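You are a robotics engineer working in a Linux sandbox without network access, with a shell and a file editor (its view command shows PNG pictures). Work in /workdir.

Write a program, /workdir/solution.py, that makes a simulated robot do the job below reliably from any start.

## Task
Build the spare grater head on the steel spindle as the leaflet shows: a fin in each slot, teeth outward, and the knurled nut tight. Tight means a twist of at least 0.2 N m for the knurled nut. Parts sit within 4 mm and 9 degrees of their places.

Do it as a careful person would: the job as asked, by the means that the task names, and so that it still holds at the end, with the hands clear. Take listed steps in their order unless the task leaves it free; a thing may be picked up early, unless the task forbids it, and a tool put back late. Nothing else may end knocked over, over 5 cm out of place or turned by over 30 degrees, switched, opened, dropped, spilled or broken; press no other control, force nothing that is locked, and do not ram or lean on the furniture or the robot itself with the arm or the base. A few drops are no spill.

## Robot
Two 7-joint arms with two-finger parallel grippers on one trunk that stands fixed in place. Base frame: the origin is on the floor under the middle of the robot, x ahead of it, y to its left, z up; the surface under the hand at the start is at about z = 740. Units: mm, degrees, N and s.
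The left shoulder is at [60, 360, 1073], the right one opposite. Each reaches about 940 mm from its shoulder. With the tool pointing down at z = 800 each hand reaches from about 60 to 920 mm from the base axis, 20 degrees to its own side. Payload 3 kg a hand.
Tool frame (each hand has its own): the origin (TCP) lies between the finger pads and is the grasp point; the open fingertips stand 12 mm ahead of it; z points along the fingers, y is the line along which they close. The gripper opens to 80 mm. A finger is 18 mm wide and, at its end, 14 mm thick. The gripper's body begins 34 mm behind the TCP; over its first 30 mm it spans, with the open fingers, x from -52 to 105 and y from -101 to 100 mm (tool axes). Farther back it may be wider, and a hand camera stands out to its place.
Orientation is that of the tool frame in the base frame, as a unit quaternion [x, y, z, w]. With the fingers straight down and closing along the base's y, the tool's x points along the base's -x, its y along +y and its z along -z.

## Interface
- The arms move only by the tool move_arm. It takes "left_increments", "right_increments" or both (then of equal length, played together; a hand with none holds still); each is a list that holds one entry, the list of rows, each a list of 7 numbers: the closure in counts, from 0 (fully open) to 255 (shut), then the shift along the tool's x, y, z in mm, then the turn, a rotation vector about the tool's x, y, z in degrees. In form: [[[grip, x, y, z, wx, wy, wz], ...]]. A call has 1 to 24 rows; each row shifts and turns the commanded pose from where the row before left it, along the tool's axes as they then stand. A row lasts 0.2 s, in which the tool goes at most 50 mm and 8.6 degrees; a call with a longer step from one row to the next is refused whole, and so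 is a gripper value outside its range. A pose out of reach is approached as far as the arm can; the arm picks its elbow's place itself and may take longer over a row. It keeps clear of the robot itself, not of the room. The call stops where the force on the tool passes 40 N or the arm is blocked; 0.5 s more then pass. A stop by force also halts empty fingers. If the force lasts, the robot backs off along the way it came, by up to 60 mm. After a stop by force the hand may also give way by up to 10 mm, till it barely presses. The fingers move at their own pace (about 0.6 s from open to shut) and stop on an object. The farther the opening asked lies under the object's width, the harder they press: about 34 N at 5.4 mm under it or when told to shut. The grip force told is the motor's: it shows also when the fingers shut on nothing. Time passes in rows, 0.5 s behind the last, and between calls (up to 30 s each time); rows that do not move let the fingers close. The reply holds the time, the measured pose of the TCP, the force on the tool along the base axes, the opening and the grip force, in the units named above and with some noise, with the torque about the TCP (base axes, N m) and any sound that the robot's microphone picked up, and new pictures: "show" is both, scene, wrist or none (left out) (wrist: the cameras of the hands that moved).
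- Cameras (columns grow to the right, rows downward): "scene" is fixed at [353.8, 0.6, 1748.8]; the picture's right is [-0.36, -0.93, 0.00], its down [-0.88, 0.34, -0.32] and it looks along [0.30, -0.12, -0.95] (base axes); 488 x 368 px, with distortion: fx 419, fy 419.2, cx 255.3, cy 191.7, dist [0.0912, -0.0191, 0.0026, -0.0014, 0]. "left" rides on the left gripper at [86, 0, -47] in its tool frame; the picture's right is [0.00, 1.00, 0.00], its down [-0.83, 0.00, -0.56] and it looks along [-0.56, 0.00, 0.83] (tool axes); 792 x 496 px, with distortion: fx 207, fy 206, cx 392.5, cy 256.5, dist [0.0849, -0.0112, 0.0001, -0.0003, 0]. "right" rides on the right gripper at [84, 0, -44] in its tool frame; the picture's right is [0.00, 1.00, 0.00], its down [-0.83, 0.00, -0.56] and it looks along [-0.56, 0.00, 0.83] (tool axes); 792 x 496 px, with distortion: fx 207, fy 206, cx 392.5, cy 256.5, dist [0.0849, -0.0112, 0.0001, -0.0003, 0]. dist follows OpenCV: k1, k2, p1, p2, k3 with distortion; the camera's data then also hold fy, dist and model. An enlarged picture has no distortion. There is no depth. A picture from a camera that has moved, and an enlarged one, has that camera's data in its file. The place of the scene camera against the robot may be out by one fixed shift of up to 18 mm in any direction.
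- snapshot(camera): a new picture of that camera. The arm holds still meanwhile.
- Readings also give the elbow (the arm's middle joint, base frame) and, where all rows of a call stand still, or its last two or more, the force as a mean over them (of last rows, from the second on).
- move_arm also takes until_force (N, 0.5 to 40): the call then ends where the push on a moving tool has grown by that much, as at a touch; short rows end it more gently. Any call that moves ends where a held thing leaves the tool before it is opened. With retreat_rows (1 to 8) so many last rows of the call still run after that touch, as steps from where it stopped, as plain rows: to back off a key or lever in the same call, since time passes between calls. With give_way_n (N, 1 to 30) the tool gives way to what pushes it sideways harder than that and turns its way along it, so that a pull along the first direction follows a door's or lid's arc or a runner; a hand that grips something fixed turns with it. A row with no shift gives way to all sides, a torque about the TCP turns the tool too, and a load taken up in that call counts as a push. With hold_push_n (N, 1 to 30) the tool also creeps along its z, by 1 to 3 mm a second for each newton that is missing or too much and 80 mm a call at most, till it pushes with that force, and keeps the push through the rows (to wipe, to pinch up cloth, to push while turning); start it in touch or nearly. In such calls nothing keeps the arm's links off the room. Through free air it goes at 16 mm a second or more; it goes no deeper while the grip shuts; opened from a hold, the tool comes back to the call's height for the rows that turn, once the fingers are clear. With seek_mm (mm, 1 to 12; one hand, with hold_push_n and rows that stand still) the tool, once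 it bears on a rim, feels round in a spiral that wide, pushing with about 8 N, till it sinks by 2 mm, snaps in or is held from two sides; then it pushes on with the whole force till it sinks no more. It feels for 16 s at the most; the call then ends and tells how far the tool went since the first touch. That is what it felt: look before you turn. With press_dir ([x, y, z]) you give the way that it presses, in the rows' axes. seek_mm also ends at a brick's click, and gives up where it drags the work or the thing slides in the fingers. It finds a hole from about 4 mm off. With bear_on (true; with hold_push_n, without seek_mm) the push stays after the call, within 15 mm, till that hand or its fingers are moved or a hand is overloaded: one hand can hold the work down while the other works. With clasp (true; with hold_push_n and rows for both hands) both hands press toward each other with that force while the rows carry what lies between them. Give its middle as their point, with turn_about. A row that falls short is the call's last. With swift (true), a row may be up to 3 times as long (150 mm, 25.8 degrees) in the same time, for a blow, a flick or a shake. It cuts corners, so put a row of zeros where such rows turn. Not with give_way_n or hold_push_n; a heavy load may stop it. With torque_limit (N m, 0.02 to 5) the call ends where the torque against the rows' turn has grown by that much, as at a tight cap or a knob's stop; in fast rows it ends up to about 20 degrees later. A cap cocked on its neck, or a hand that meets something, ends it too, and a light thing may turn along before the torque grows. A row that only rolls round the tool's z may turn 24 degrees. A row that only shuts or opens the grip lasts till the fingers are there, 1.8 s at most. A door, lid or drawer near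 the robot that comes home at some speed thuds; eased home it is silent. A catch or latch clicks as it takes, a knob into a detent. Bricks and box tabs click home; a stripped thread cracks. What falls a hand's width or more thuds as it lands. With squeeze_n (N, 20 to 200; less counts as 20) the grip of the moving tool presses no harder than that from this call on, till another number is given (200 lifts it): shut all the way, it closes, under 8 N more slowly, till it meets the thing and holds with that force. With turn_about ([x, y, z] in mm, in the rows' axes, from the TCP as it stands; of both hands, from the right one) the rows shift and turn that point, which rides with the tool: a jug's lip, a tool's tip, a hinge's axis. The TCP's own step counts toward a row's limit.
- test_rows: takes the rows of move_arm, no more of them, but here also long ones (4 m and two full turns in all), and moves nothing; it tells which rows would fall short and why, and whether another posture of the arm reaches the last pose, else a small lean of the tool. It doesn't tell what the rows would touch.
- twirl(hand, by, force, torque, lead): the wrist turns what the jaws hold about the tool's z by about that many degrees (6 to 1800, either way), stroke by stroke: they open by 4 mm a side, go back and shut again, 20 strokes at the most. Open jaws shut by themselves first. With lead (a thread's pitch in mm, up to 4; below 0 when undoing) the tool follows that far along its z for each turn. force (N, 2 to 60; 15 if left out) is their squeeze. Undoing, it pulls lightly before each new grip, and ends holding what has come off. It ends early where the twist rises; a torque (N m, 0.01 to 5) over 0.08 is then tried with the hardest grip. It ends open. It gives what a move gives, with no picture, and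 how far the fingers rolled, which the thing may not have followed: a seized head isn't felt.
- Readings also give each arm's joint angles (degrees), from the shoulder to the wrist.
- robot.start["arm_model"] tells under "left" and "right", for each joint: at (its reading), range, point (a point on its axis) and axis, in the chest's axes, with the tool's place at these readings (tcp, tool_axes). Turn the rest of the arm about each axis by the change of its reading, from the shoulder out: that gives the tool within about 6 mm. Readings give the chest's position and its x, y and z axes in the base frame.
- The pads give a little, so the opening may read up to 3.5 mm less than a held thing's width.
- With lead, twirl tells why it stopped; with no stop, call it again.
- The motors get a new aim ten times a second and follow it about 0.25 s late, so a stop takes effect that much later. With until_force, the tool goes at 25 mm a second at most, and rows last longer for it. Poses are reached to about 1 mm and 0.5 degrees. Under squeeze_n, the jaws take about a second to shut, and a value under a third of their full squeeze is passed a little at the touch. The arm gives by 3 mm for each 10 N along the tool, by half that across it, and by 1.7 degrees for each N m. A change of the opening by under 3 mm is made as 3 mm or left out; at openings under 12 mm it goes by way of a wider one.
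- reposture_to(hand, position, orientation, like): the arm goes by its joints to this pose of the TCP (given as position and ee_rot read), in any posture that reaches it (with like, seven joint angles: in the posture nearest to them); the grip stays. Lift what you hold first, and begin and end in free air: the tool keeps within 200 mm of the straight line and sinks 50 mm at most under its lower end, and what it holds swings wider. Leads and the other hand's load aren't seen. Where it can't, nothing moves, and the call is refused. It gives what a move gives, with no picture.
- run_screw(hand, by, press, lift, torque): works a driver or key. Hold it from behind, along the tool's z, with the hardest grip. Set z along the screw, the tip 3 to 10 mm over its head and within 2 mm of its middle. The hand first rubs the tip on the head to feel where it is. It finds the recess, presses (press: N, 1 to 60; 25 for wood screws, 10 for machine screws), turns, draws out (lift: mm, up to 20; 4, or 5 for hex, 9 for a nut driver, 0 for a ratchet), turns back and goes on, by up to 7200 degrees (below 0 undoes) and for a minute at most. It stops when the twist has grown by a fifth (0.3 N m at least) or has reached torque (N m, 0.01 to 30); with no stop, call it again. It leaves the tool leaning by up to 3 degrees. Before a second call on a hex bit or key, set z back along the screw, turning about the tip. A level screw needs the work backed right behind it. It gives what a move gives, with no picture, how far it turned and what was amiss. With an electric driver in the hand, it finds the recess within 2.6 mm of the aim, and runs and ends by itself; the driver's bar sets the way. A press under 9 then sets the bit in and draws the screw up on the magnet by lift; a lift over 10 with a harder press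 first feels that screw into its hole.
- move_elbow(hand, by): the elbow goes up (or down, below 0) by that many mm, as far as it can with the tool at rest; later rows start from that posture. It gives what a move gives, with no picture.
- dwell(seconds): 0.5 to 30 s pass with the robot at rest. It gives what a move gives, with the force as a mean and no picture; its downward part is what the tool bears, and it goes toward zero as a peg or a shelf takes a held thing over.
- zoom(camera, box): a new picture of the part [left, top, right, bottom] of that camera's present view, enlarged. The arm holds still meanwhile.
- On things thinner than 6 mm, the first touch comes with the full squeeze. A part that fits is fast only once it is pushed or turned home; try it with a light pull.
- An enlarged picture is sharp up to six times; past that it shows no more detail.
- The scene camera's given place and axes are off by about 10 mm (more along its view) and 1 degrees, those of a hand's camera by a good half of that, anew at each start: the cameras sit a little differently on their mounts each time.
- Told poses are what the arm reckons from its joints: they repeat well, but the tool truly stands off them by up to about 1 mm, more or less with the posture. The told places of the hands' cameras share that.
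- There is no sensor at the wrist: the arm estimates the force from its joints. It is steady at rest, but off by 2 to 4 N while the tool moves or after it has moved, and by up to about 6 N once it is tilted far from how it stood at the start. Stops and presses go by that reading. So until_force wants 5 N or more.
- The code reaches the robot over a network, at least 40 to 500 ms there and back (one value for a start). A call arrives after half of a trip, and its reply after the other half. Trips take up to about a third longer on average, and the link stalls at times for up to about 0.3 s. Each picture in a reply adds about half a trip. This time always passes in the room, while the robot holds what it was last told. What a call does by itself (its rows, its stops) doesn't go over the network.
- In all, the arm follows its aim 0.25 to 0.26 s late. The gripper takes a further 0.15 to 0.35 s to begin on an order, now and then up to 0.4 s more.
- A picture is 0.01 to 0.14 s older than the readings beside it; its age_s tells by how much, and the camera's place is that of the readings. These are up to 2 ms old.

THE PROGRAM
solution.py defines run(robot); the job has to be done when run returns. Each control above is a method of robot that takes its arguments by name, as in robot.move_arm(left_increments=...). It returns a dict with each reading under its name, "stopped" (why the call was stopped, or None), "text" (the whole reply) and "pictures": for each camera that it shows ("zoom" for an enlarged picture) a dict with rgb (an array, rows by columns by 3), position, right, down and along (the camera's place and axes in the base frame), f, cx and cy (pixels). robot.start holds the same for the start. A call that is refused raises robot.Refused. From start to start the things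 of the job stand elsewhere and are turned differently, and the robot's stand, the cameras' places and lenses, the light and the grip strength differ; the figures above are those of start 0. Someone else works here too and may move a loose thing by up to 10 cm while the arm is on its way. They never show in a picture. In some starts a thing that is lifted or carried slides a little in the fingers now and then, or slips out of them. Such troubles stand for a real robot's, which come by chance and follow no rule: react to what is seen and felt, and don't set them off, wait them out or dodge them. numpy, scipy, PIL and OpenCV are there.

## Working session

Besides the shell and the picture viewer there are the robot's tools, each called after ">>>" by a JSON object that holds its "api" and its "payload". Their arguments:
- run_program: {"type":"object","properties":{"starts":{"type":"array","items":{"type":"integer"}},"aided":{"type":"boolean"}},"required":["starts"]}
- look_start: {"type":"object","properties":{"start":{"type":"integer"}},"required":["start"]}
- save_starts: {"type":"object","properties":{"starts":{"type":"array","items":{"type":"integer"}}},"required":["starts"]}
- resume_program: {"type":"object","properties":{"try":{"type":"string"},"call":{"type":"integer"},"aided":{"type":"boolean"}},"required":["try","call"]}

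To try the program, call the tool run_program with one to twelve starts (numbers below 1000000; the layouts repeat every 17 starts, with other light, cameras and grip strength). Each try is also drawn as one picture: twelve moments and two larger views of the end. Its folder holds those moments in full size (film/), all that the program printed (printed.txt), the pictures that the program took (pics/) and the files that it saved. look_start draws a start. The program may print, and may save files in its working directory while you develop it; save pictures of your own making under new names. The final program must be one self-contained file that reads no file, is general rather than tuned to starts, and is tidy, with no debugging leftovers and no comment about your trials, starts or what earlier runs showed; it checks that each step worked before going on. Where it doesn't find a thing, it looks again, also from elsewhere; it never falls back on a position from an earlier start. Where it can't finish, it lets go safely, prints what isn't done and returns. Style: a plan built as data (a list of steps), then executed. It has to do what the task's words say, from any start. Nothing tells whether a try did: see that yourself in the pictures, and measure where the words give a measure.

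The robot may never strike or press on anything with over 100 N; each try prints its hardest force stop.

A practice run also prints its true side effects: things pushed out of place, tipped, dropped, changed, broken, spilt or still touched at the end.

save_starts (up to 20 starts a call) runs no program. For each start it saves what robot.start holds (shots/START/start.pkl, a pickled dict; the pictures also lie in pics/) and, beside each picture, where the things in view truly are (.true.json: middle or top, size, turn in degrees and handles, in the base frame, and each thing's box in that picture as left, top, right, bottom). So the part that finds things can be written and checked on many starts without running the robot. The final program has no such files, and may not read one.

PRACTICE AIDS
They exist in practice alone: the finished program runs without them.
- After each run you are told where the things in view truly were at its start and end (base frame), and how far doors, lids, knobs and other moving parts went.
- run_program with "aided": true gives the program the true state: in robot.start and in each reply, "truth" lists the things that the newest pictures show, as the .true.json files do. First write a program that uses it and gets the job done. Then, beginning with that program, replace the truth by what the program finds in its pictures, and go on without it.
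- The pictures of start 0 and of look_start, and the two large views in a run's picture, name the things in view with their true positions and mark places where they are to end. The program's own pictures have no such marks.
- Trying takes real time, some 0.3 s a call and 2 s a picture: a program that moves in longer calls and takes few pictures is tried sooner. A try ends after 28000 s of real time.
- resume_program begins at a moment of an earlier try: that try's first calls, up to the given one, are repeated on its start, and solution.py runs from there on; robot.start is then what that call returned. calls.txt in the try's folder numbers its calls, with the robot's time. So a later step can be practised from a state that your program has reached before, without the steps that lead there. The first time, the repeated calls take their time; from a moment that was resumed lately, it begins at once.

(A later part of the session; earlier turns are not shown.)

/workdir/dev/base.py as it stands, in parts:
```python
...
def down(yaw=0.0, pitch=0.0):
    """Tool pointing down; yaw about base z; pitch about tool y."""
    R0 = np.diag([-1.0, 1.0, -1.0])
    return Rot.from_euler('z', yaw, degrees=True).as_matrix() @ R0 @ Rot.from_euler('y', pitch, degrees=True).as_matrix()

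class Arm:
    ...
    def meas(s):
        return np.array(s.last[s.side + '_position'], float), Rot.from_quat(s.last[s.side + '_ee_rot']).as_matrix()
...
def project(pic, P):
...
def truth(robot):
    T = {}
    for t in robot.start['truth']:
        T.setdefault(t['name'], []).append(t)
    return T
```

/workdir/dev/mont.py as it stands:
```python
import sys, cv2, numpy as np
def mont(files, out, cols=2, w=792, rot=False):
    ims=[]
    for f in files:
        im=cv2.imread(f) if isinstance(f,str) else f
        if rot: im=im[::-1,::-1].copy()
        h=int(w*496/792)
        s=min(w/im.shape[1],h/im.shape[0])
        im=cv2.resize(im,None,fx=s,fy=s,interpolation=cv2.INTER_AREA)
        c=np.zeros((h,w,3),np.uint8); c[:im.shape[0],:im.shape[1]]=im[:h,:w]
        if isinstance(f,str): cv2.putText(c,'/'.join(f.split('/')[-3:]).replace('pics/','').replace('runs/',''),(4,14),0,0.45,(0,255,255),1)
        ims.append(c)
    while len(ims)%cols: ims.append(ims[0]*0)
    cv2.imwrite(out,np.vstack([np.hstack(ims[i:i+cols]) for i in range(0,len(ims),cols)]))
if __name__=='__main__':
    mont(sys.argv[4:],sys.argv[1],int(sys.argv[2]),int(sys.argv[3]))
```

View /workdir/tmp/a.png

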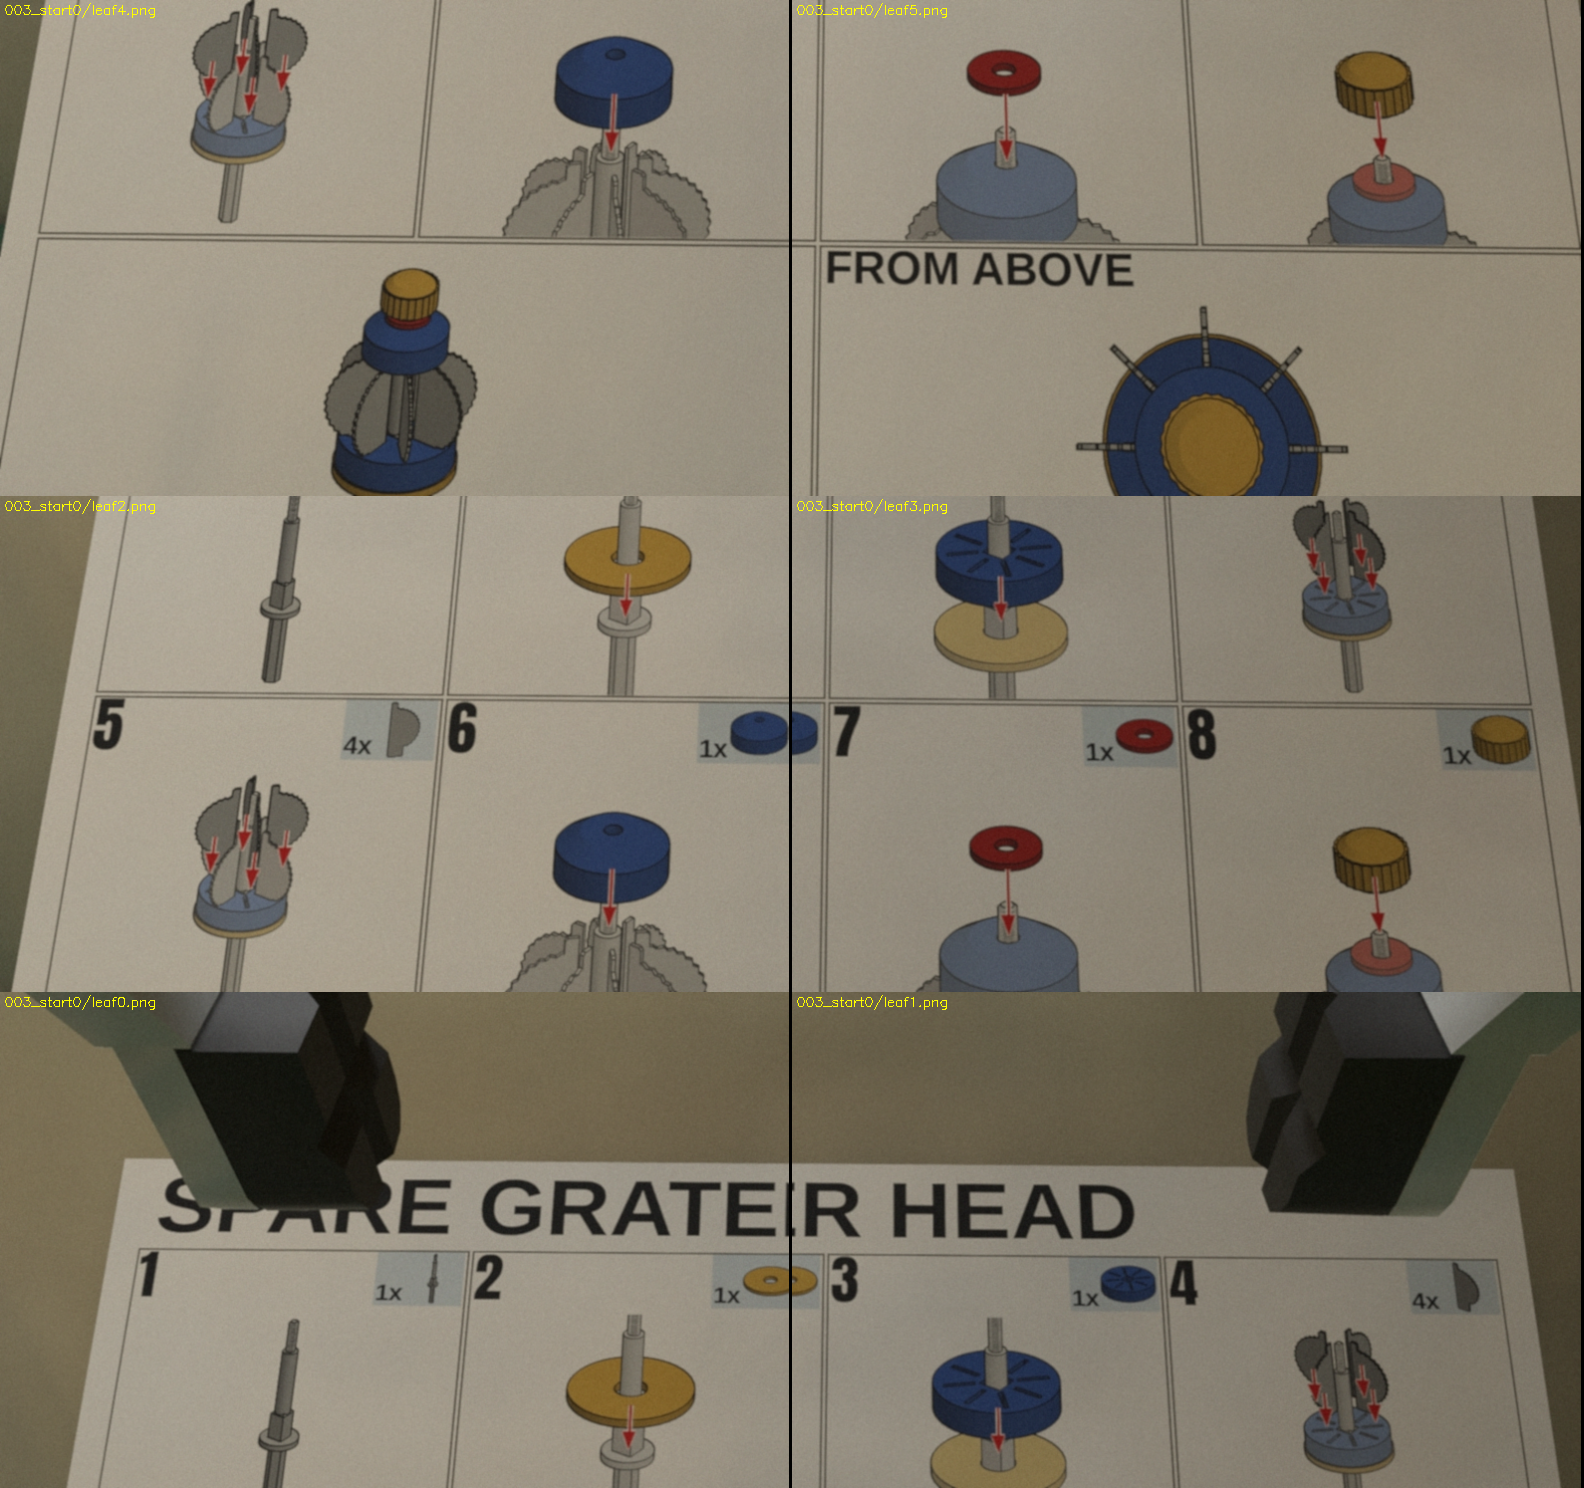

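View /workdir/tmp/b.png

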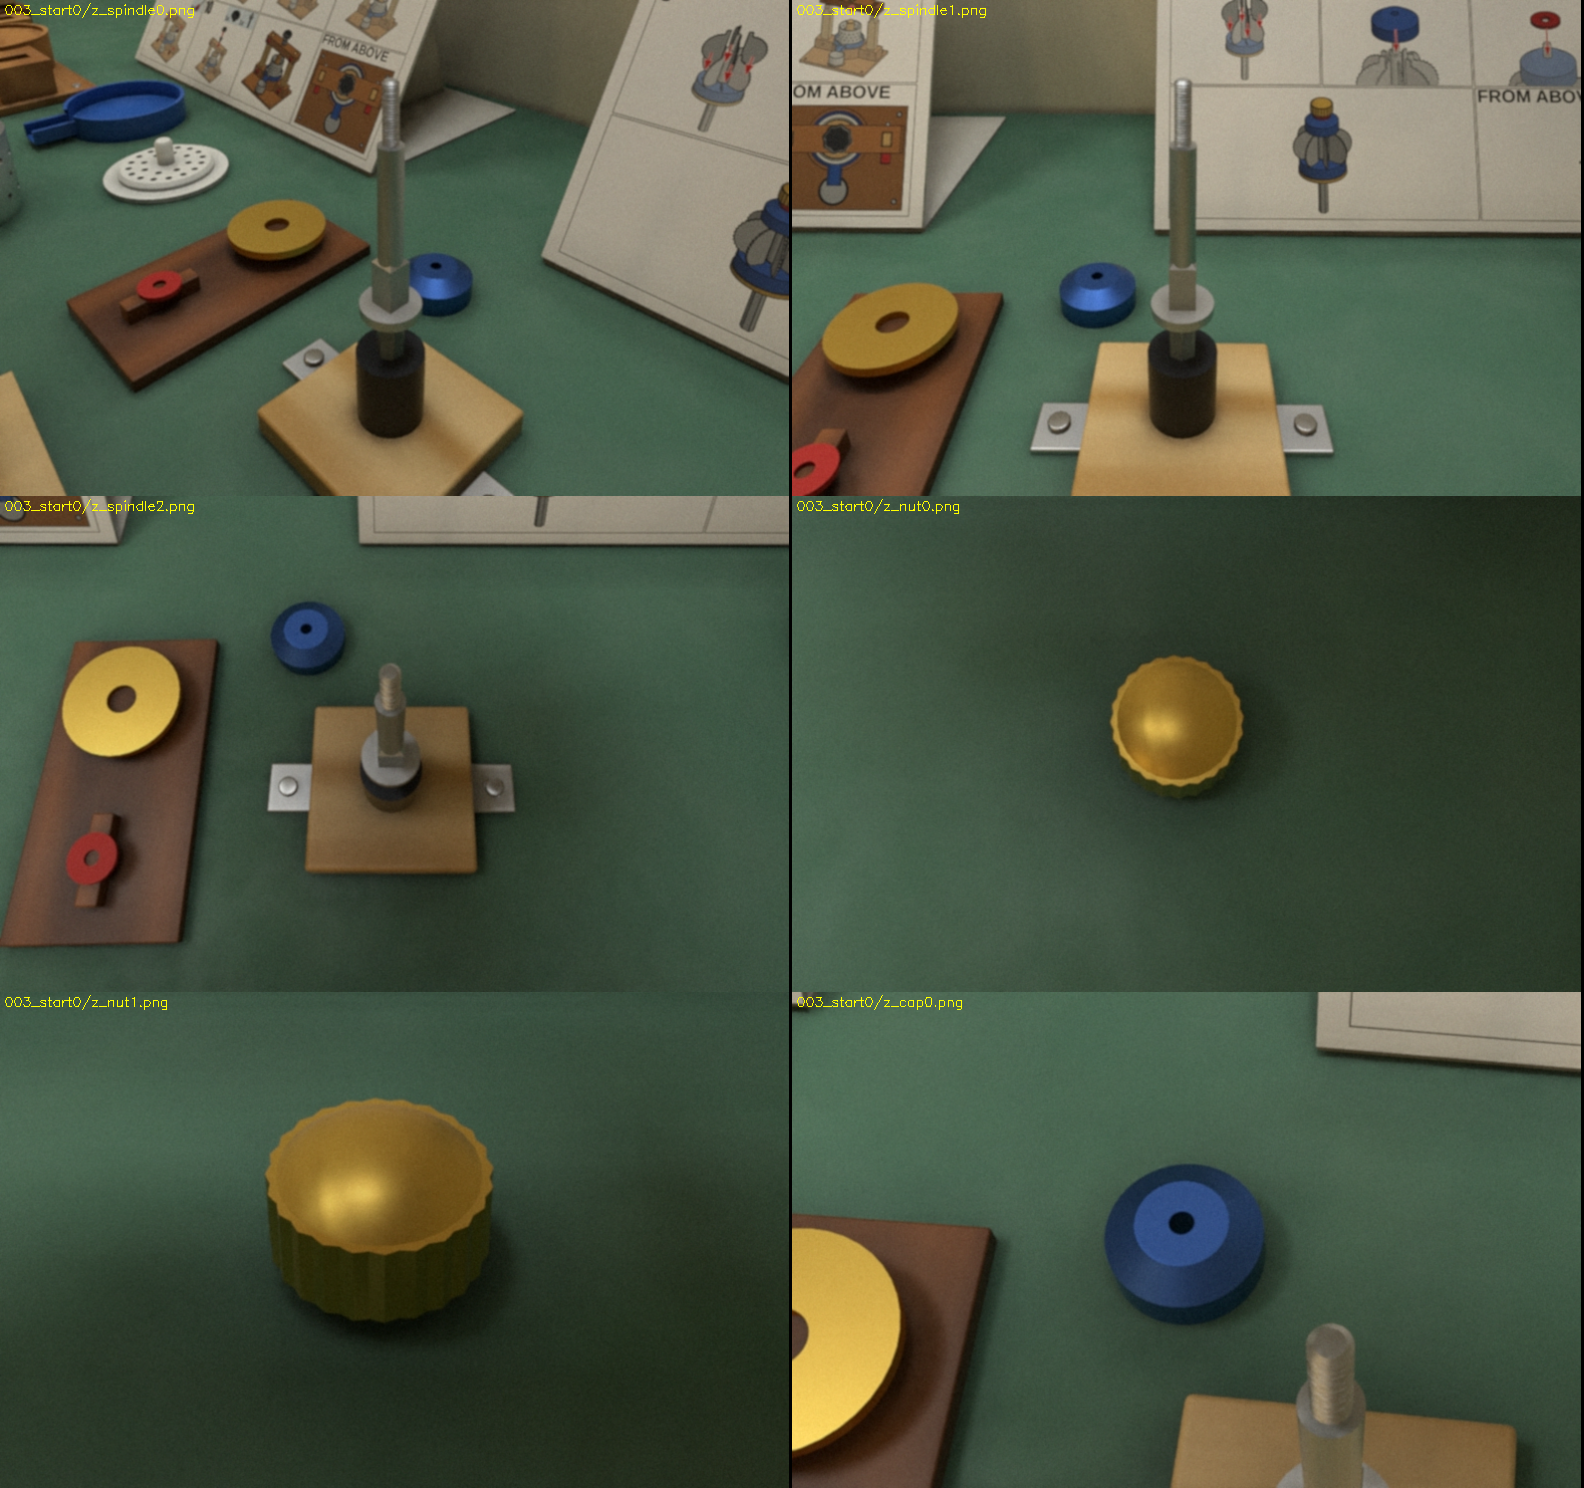

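View /workdir/tmp/c.png

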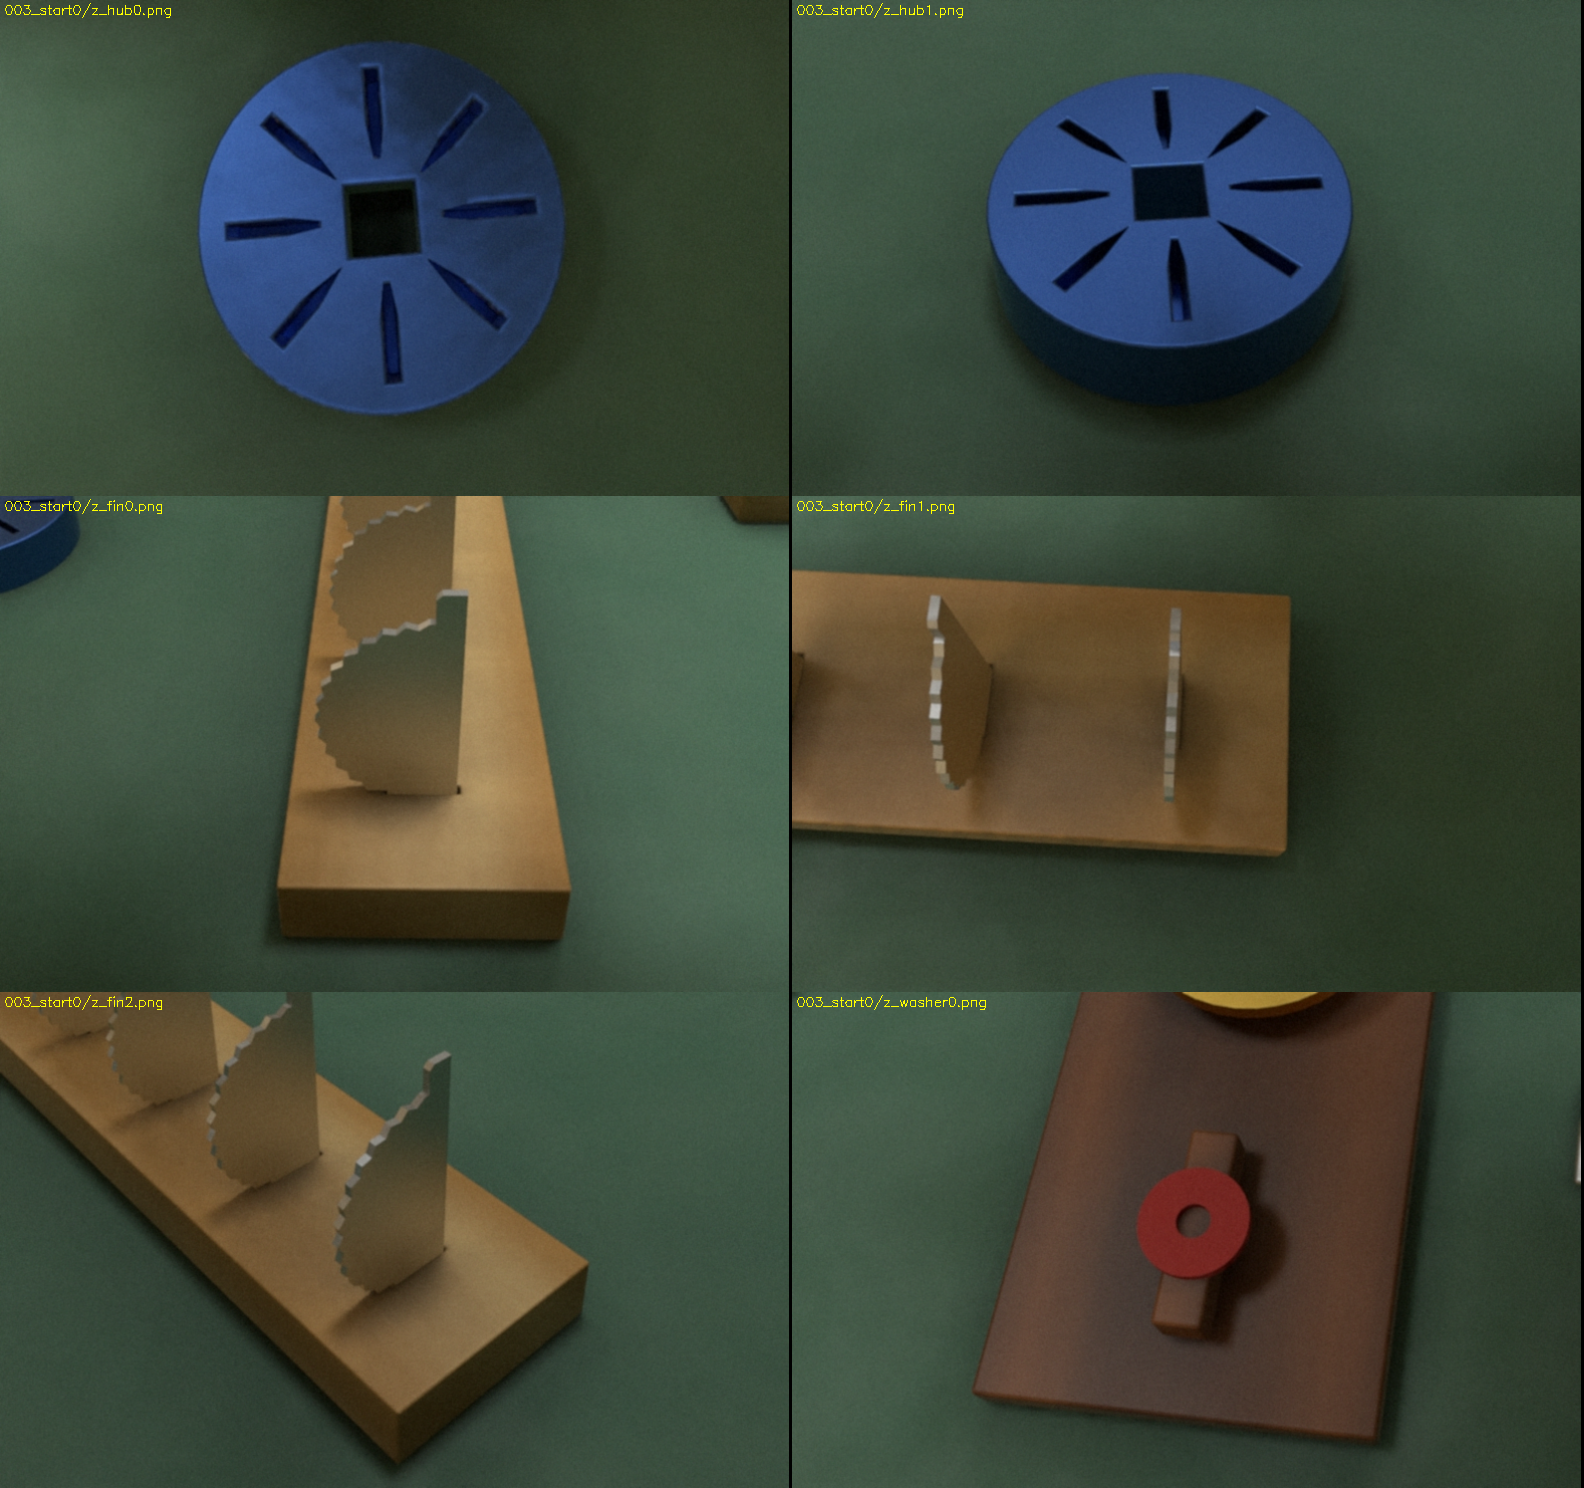

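```bash
cd /workdir; cat >> dev/base.py <<'EOF'

LOG = []
def campose(robot, A):
    p, R = A.meas()
    pic = dict(robot.start['pictures'][A.side]); pic.pop('rgb')
    p0 = np.array(robot.start[A.side + '_position']); R0 = Rot.from_quat(robot.start[A.side + '_ee_rot']).as_matrix()
    M = R @ R0.T
    pic['position'] = p + M @ (pic['position'] - p0)
    for k in ('right', 'down', 'along'): pic[k] = M @ pic[k]
    return pic

def shot(robot, A, name, P, half):
    pic = campose(robot, A)
    u, v = project(pic, np.array(P, float))[0]
    dist = (np.array(P) - pic['position']) @ pic['along']
    h = max(41, half * 207 / dist); w = h * 1.6
    box = [max(0, u - w), max(0, v - h), min(791, u + w), min(495, v + h)]
    r = robot.zoom(camera=A.side, box=[int(b) for b in box])
    z = r['pictures']['zoom']
    cv2.imwrite(f'z_{name}.png', z['rgb'][::-1, ::-1, ::-1])
    LOG.append((name, z, {k: v for k, v in A.last.items() if k not in ('pictures',)}, {k: v for k, v in r.items() if k != 'pictures'}))

def view(A, P, dist, yaw, elev, off=12):
    R = down(yaw, elev - 55.8 - off)
    d = np.array([np.cos(np.radians(elev)) * np.cos(np.radians(yaw)), np.cos(np.radians(elev)) * np.sin(np.radians(yaw)), -np.sin(np.radians(elev))])
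    cam = np.array(P) - d * dist
    return cam - R @ np.array([84, 0, -44.]), R
EOF
cat dev/base.py > solution.py; cat >> solution.py <<'EOF'

def run(robot):
    A = Arm(robot, 'right'); B = Arm(robot, 'left')
    def cmd(A, p, R=None, step=40, astep=8, grip=None, extra=0, **kw):
        rows = A.rows(np.array(p, float), A.R if R is None else R, step, astep, grip) + [[A.grip, 0, 0, 0, 0, 0, 0]] * extra
        for i in range(0, len(rows), 24):
            A.last = robot.move_arm(**{A.side + '_increments': [rows[i:i + 24]]}, **kw)
        p, R = A.meas()
        print('t', A.last['clock'], 'cmd', np.round(A.p, 2), 'err', np.round(p - A.p, 2), np.round(Rot.from_matrix(R @ A.R.T).as_rotvec(degrees=True), 2), A.last[A.side + '_wrist_force'], A.last['stopped'], A.last[A.side + '_opening'])
    cmd(A, [600, -200, 1000], down(0, 0))
    print(A.last)
    for k in range(3): cmd(A, A.p)
    for k in range(5): cmd(A, A.p + [0.3, 0, 0])
    for k in range(5): cmd(A, A.p + [0, 0.3, 0])
    for k in range(3): cmd(A, A.p + [0, -0.3, 0])
    cmd(A, [700, -100, 1000], down(60, 0))
    for k in range(2): cmd(A, A.p)
    cmd(A, [600, -100, 1000], down(0, 0), extra=3)
    cmd(A, A.p + [0, 0, -20], step=5)
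    cmd(A, A.p + [0, 0, 20], step=5)
    cmd(A, A.p, down(1, 0))
    cmd(A, A.p, down(2, 0))
    cmd(A, A.p, down(0, 0))
    # the left camera looks at the right hand
    p, R = view(B, [580, -100, 1050], 330, -90, 0, off=-10)
    print(robot.test_rows(left_increments=[Arm(robot, 'left').rows(p, R, 400, 400)])['text'])
    cmd(B, p, R)
    r = robot.snapshot(camera='left')
    shot(robot, B, 'hand0', [575, -100, 1050], 80)
    cmd(A, A.p, down(0, 0), grip=255, extra=3)
    shot(robot, B, 'hand1', [595, -100, 1015], 35)
    cmd(A, A.p, down(-90, 0), grip=255, extra=3)
    shot(robot, B, 'hand2', [600, -100, 1030], 70)
    cmd(A, A.p, down(90, 0), grip=200, extra=3)
    shot(robot, B, 'hand3', [600, -100, 1015], 35)
    r = robot.snapshot(camera='right')
    shot(robot, A, 'own', A.p, 20)
    cmd(A, A.p, down(45, 0), grip=0, extra=3)
    shot(robot, B, 'hand4', [600, -100, 1050], 90)
    pickle.dump(LOG, open('log.pkl', 'wb'))
EOF
```

```text
(no output)
```

>>> {"api": "run_program", "payload": {"starts": [0]}}

```text
start 0: the program ran to its end; ended at 50 s after 41 calls; force stops 0; side effects: none; picture: runs/004_start0/film.png
truly, at the start (base frame, mm): brass back plate middle [775.0, 92.0, 760.0], turned 1.0 degrees; slotted hub middle [469.0, -91.0, 747.0], turned -175.0 degrees; toothed fin middle [596.0, 67.0, 772.0], turned 178.0 degrees; toothed fin middle [595.0, 29.0, 772.0], turned 178.0 degrees; toothed fin middle [593.0, -9.0, 772.0], turned 178.0 degrees; toothed fin middle [591.0, -47.0, 772.0], turned 178.0 degrees; toothed fin middle [590.0, -85.0, 772.0], turned 178.0 degrees; toothed fin middle [588.0, -123.0, 772.0], turned 178.0 degrees; toothed fin middle [587.0, -161.0, 772.0], turned 178.0 degrees; toothed fin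 middle [585.0, -199.0, 772.0], turned 178.0 degrees; nose cap middle [817.0, 2.0, 749.0], turned -125.0 degrees; fibre washer middle [700.0, 91.0, 759.0], turned 1.0 degrees; knurled nut middle [821.0, -291.0, 750.0], turned -31.0 degrees; steel spindle middle [735.0, -45.0, 825.0], turned -90.0 degrees; fin holder middle [597.0, -66.0, 747.0], turned -92.0 degrees; perforated sleeve middle [645.0, 285.0, 769.0], turned 0.0 degrees
truly, at the end (base frame, mm): brass back plate middle [775.0, 92.0, 760.0], turned 1.0 degrees; slotted hub middle [469.0, -91.0, 747.0], turned -175.0 degrees; toothed fin middle [596.0, 67.0, 772.0], turned 178.0 degrees; toothed fin middle [595.0, 29.0, 772.0], turned 178.0 degrees; toothed fin middle [593.0, -9.0, 772.0], turned 178.0 degrees; toothed fin middle [591.0, -47.0, 772.0], turned 178.0 degrees; toothed fin middle [590.0, -85.0, 772.0], turned 178.0 degrees; toothed fin middle [588.0, -123.0, 772.0], turned 178.0 degrees; toothed fin middle [587.0, -161.0, 772.0], turned 178.0 degrees; toothed fin middle [585.0, -199.0, 772.0], turned 178.0 degrees; nose cap middle [817.0, 2.0, 749.0], turned -125.0 degrees; fibre washer middle [700.0, 91.0, 759.0], turned 1.0 degrees; knurled nut middle [821.0, -291.0, 750.0], turned -31.0 degrees; steel spindle middle [735.0, -45.0, 825.0], turned -90.0 degrees; fin holder middle [597.0, -66.0, 747.0], turned -92.0 degrees; washer rest middle [740.0, 91.0, 749.0], turned -89.0 degrees
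 -0.1] [0. 0. 0.] [-0.3, -0.6, -0.4] None 79.9
t 6.8 cmd [ 600.9 -200.  1000. ] err [ 0.1 -0.6 -0.3] [0. 0. 0.] [0.2, -1.1, -0.5] None 79.9
t 7.8 cmd [ 601.2 -200.  1000. ] err [-0.2 -0.6 -0.2] [0. 0. 0.] [0.2, -1.0, -0.5] None 79.9
t 8.6 cmd [ 601.5 -200.  1000. ] err [-0.5 -0.6 -0.2] [0. 0. 0.] [0.1, -0.9, -0.6] None 79.9
t 9.5 cmd [ 601.5 -199.7 1000. ] err [-0.4  0.3 -0.2] [0. 0. 0.] [0.3, -1.4, -0.7] None 79.9
t 10.4 cmd [ 601.5 -199.4 1000. ] err [-0.3 -0.  -0.1] [0. 0. 0.] [0.4, -1.3, -0.8] None 79.9
t 11.3 cmd [ 601.5 -199.1 1000. ] err [-0.3 -0.3 -0.2] [0. 0. 0.] [0.1, -1.4, -0.7] None 79.9
t 12.2 cmd [ 601.5 -198.8 1000. ] err [ 0.2  0.3 -0.2] [0. 0. 0.] [0.6, -1.6, -0.1] None 79.9
t 13.1 cmd [ 601.5 -198.5 1000. ] err [ 0.3 -0.1 -0.3] [0. 0. 0.] [0.6, -1.7, -0.2] None 79.9
t 14.1 cmd [ 601.5 -198.8 1000. ] err [ 0.3  0.2 -0.3] [0. 0. 0.] [0.6, -1.7, -0.2] None 79.9
t 14.9 cmd [ 601.5 -199.1 1000. ] err [ 0.3  0.5 -0.3] [0. 0. 0.] [0.7, -1.6, -0.1] None 79.9
t 15.9 cmd [ 601.5 -199.4 1000. ] err [ 0.1 -0.1  0. ] [0. 0. 0.] [0.3, -1.0, -0.9] None 79.9
t 18.2 cmd [ 700. -100. 1000.] err [ 0.4 -0.4  0.6] [-0.06  0.1   0.26] [-0.3, -0.2, 0.4] None 79.9
t 19.1 cmd [ 700. -100. 1000.] err [ 0.3 -0.4  0.3] [0.1  0.06 0.  ] [0.0, -0.6, 0.7] None 79.9
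t 20.0 cmd [ 700. -100. 1000.] err [ 0.3 -0.4  0.3] [0.1  0.06 0.  ] [0.1, -0.8, 0.6] None 79.9
t 22.9 cmd [ 600. -100. 1000.] err [ 0.6  0.1 -0.1] [ 0.   -0.11 -0.11] [0.2, -0.4, -0.9] None 79.9
t 24.4 cmd [ 600. -100.  980.] err [0.7 0.  0.4] [ 0.   -0.11 -0.11] [-1.2, -0.5, 0.4] None 79.9
t 25.9 cmd [ 600. -100. 1000.] err [ 0.2 -0.2  0. ] [ 0.   -0.11 -0.11] [-0.6, -0.6, -1.4] None 79.9
t 26.8 cmd [ 600. -100. 1000.] err [ 0.2 -0.2  0.1] [ 0.   -0.11 -0.08] [-0.1, -0.1, -1.1] None 79.9
t 27.7 cmd [ 600. -100. 1000.] err [ 0.2 -0.2  0.1] [ 0.   -0.11 -0.17] [-0.1, -0.2, -1.2] None 79.9
t 28.6 cmd [ 600. -100. 1000.] err [ 0.2 -0.3  0. ] [ 0.   -0.11  0.11] [-0.3, -0.7, -0.9] None 79.9
every row is in reach
t 32.1 cmd [ 580.    139.89 1079.55] err [-0.2   0.01  0.35] [ 0.11 -0.47 -0.07] [-2.0, -1.4, 0.6] None 79.9
t 34.9 cmd [ 600. -100. 1000.] err [ 0.2 -0.3  0. ] [ 0.   -0.11  0.23] [-0.7, 0.2, -0.5] None 0.0
t 38.9 cmd [ 600. -100. 1000.] err [ 0.5 -0.6 -0.2] [-0.16 -0.    0.08] [-0.6, -1.2, -1.1] None 0.0
t 45.8 cmd [ 600. -100. 1000.] err [-0.1  0.3  0.2] [-0.16  0.   -0.08] [-0.5, 1.1, -1.8] None 16.9
t 49.2 cmd [ 600. -100. 1000.] err [-0.2  0.  -0.1] [-0.04  0.11  0.13] [-0.1, -0.7, 0.8] None 79.9
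```

```bash
cd /workdir; head -c 2800 runs/004_start0/printed.txt; python3 dev/mont.py tmp/b.png 2 792 runs/004_start0/z_{hand0,hand1,hand2,hand3,hand4,own}.png
```

```text
t 1.4 cmd [ 600. -200. 1000.] err [ 0.  -0.1 -0.5] [-0.11  0.   -0.11] [0.0, -0.3, -0.2] None 79.9
{'stopped': None, 'text': "clock: 1.4\nleft_position: [659.5, 165.4, 1143.9]\nleft_ee_rot: [-0.001, 1.0, 0.0, 0.0]\nleft_wrist_force: [-0.1, -1.8, 0.7]\nleft_wrist_torque: [0.18, -0.01, -0.07]\nleft_opening: 79.9\nleft_gripper_force: 0.0\nleft_joint angles: [14.0, 12.7, 4.5, 91.3, -1.0, 76.0, 18.7]\nleft_elbow: [204.0, 317.9, 1362.9]\nright_position: [600.0, -200.1, 999.5]\nright_ee_rot: [0.001, 1.0, -0.001, 0.0]\nright_wrist_force: [0.0, -0.3, -0.2]\nright_wrist_torque: [0.14, -0.09, 0.01]\nright_opening: 79.9\nright_gripper_force: 0.0\nright_joint angles: [11.9, 7.2, 4.8, 120.6, -0.9, 52.3, 17.2]\nright_elbow: [176.9, -328.2, 1376.0]\nright joints allow a turn about the tool's z of: [100.0, -230.0]\nchest position: [0.0, -0.4, 1073.0]\nchest axes: [[1.0, 0.0, 0.0], [0.0, 1.0, 0.0001], [0.0, -0.0001, 1.0]]", 'clock': 1.4, 'left_position': [659.5, 165.4, 1143.9], 'left_ee_rot': [-0.001, 1.0, 0.0, 0.0], 'left_wrist_force': [-0.1, -1.8, 0.7], 'left_wrist_torque': [0.18, -0.01, -0.07], 'left_opening': 79.9, 'left_gripper_force': 0.0, 'left_joint angles': [14.0, 12.7, 4.5, 91.3, -1.0, 76.0, 18.7], 'left_elbow': [204.0, 317.9, 1362.9], 'right_position': [600.0, -200.1, 999.5], 'right_ee_rot': [0.001, 1.0, -0.001, 0.0], 'right_wrist_force': [0.0, -0.3, -0.2], 'right_wrist_torque': [0.14, -0.09, 0.01], 'right_opening': 79.9, 'right_gripper_force': 0.0, 'right_joint angles': [11.9, 7.2, 4.8, 120.6, -0.9, 52.3, 17.2], 'right_elbow': [176.9, -328.2, 1376.0], "right joints allow a turn about the tool's z of": [100.0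, -230.0], 'chest position': [0.0, -0.4, 1073.0], 'chest axes': [[1.0, 0.0, 0.0], [0.0, 1.0, 0.0001], [0.0, -0.0001, 1.0]], 'pictures': {}}
t 2.4 cmd [ 600. -200. 1000.] err [ 0.  -0.2 -0.1] [0. 0. 0.] [-0.3, -0.6, -0.6] None 79.9
t 3.2 cmd [ 600. -200. 1000.] err [ 0.  -0.2 -0.1] [0. 0. 0.] [-0.1, -0.7, -0.6] None 79.9
t 4.2 cmd [ 600. -200. 1000.] err [ 0.  -0.2 -0.1] [0. 0. 0.] [-0.2, -0.6, -0.5] None 79.9
t 5.0 cmd [ 600.3 -200.  1000. ] err [-0.3 -0.2 -0.1] [0. 0. 0.] [-0.3, -0.7, -0.5] None 79.9
t 6.0 cmd [ 600.6 -200.  1000. ] err [-0.6 -0.2 -0.1] [0. 0. 0.] [-0.3, -0.6, -0.4] None 79.9
t 6.8 cmd [ 600.9 -200.  1000. ] err [ 0.1 -0.6 -0.3] [0. 0. 0.] [0.2, -1.1, -0.5] None 79.9
t 7.8 cmd [ 601.2 -200.  1000. ] err [-0.2 -0.6 -0.2] [0. 0. 0.] [0.2, -1.0, -0.5] None 79.9
t 8.6 cmd [ 601.5 -200.  1000. ] err [-0.5 -0.6 -0.2] [0. 0. 0.] [0.1, -0.9, -0.6] None 79.9
t 9.5 cmd [ 601.5 -199.7 1000. ] err [-0.4  0.3 -0.2] [0. 0. 0.] [0.3, -1.4, -0.7] None 79.9
t 10.4 cmd [ 601.5 -199.4 1000. ] err [-0.3 -0.  -0.1] [0. 0. 0.] [0.4, -1.3, -0.8] None 79.9
t 11.3 cmd [ 601.5 -199.1 1000. ] err [-0.3 -0.3 -0.2] [0. 0. 0.] [0.1, -1.4, -0.7] None 79.9
t 12.2 cmd
```

View /workdir/tmp/b.png

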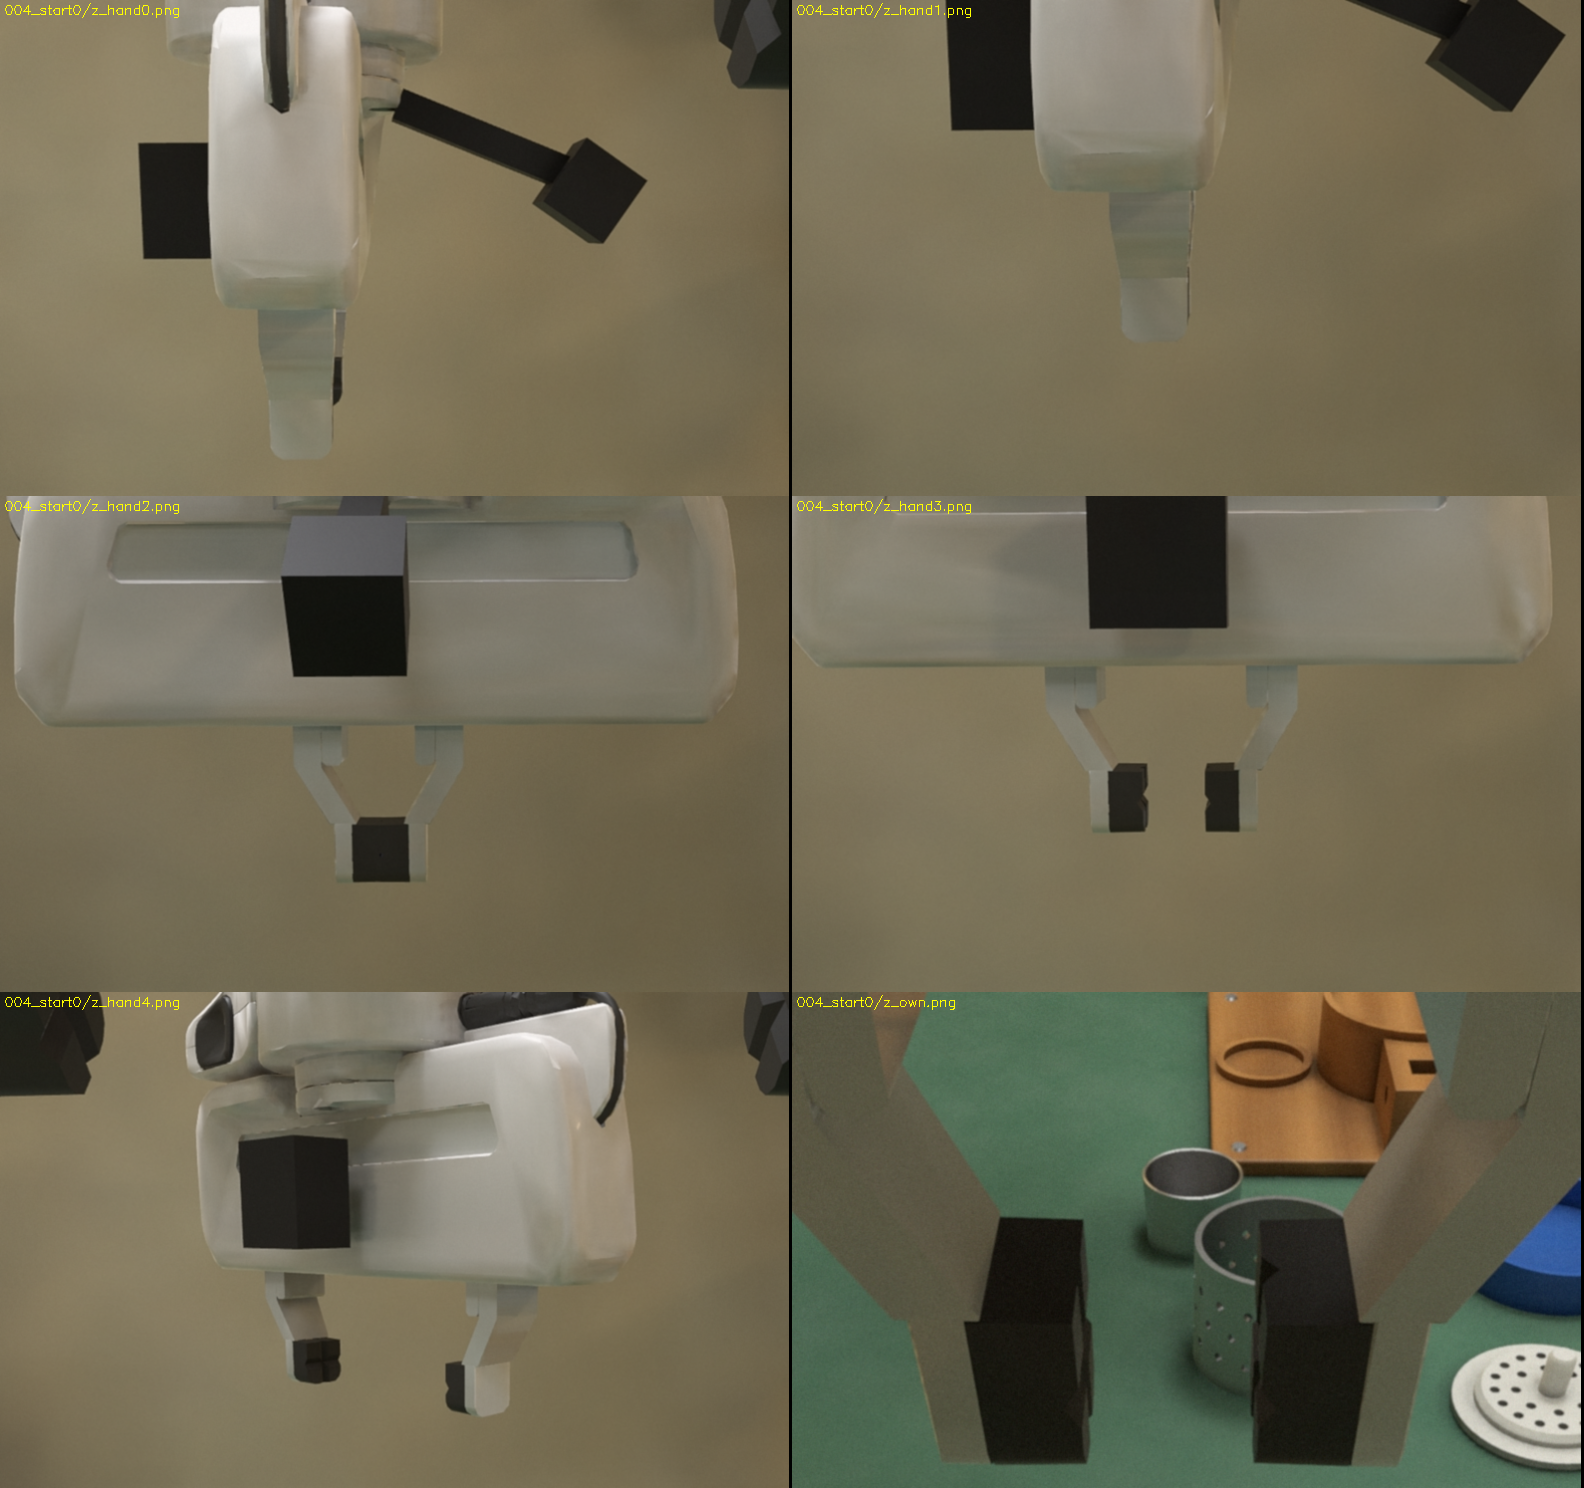

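```bash
cd /workdir; cat > dev/base2.py <<'EOF'

class Arm2(Arm):
    def __init__(s, robot, side):
        Arm.__init__(s, robot, side); s.yaw = 0.0; s.pitch = 0.0
    def to(s, p, yaw=None, pitch=None, step=40, grip=None, extra=0, **kw):
        yaw = s.yaw if yaw is None else yaw; pitch = s.pitch if pitch is None else pitch
        p = np.array(p, float); p0, y0, t0 = s.p.copy(), s.yaw, s.pitch
        n = int(max(1, np.ceil(np.linalg.norm(p - p0) / step), np.ceil(np.hypot(yaw - y0, pitch - t0) / 8)))
        rows = []
        for k in range(1, n + 1):
            a = k / n
            rows += s.rows(p0 + a * (p - p0), down(y0 + a * (yaw - y0), t0 + a * (pitch - t0)), 49, 8.5, grip)
        rows += [[s.grip, 0, 0, 0, 0, 0, 0]] * extra
        s.yaw, s.pitch = yaw, pitch
        for i in range(0, len(rows), 24):
            s.last = s.r.move_arm(**{s.side + '_increments': [rows[i:i + 24]]}, **kw)
            if s.last['stopped']:
                print('  stopped:', s.last['stopped']); s.p, s.R = s.meas(); break
        m, R = s.meas()
        if np.linalg.norm(m - s.p) > 2:
            print('  short', np.round(s.p, 1), m, s.last[s.side + '_joint angles']); 
        return s.last
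    def look(s, name, P, half, dist, yaw, elev, off=12, zsafe=None):
        p, R = view(s, P, dist, yaw, elev, off)
        if zsafe:
            s.to([s.p[0], s.p[1], max(s.p[2], zsafe)])
            s.to([p[0], p[1], max(p[2], zsafe)], yaw, elev - 55.8 - off)
        s.to(p, yaw, elev - 55.8 - off, extra=2)
        shot(s.r, s, name, P, half)
    def say(s, tag=''):
        L = s.last; h = s.side
        print(tag, L['clock'], L[h + '_position'], 'F', L[h + '_wrist_force'], 'T', L[h + '_wrist_torque'], 'op', L[h + '_opening'], L[h + '_gripper_force'], L['stopped'], [l for l in L['text'].split('\n') if not l.startswith(('left', 'right', 'chest', 'clock'))])
EOF
cat dev/base.py dev/base2.py > solution.py; cat >> solution.py <<'EOF'

def run(robot):
    T = truth(robot)
    A = Arm2(robot, 'right')
    H = np.array(T['slotted hub'][0]['centre']) + [0, 0, 7]
    for i, (d, yaw, el, off) in enumerate([(150, 0, 56, 0), (150, -60, 56, 0), (150, 60, 56, 0), (150, 120, 56, 0), (150, 180, 56, 0), (150, 180, 85, 0), (170, 90, 75, 20), (150, 0, 85, 0), (220, 0, 56, 0), (140, 0, 45, -11), (200, 0, 80, 24), (120, 0, 35, -21)]):
        A.look(f'hub{i}', H, 32, d, yaw, el, off, zsafe=850)
    for g in (0, 128, 230, 255):
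        A.to(A.p, grip=g, extra=4)
        w = A.last['right_opening'] / 2 + 5
        shot(robot, A, f'fingA{g}', A.p + A.R @ [9, w, 3], 12)
        if g < 200: shot(robot, A, f'fingB{g}', A.p + A.R @ [9, -w, 3], 12)
    A.to(A.p + [0, 0, 100], grip=0)
    F = np.array([585, -199, 775.])
    for i, (d, yaw, el, off) in enumerate([(120, 88, 30, -20), (130, 60, 35, -20), (130, 120, 35, -20), (130, 0, 40, -15), (130, 180, 40, -15)]):
        A.look(f'fin{i}', F, 32, d, yaw, el, off, zsafe=900)
    N = np.array(T['knurled nut'][0]['centre'])
    for i, (d, yaw, el, off) in enumerate([(130, 0, 35, -10), (130, 45, 56, 10), (130, -45, 35, -15)]):
        A.look(f'nut{i}', N, 20, d, yaw, el, off, zsafe=900)
    S = np.array([735, -45, 0.])
    for i, (d, yaw, el, off) in enumerate([(170, 0, 25, -10), (170, 45, 25, -10), (170, 90, 25, -10), (170, -45, 25, -10)]):
        A.look(f'sq{i}', S + [0, 0, 812], 25, d, yaw, el, off, zsafe=950)
        shot(robot, A, f'tip{i}', S + [0, 0, 880], 25)
    A.to([600, -250, 1000], 0, 0)
    B = Arm2(robot, 'left')
    C = np.array(T['nose cap'][0]['centre'])
    for i, (d, yaw, el, off) in enumerate([(200, -30, 45, 10), (200, -70, 45, 10), (200, -150, 85, 0)]):
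        B.look(f'cap{i}', C, 25, d, yaw, el, off, zsafe=960)
    P = np.array(T['brass back plate'][0]['centre']); W = np.array(T['fibre washer'][0]['centre'])
    for i, (d, yaw, el, off) in enumerate([(140, 0, 56, 0), (140, -60, 56, 0), (140, -120, 56, 0), (140, -180, 56, 0), (140, -180, 85, 0), (140, 0, 30, -15), (140, -90, 30, -15)]):
        B.look(f'plate{i}', P, 32, d, yaw, el, off, zsafe=960)
        shot(robot, B, f'washer{i}', W, 15)
    pickle.dump(LOG, open('log.pkl', 'wb'))
EOF
```

```text
(no output)
```

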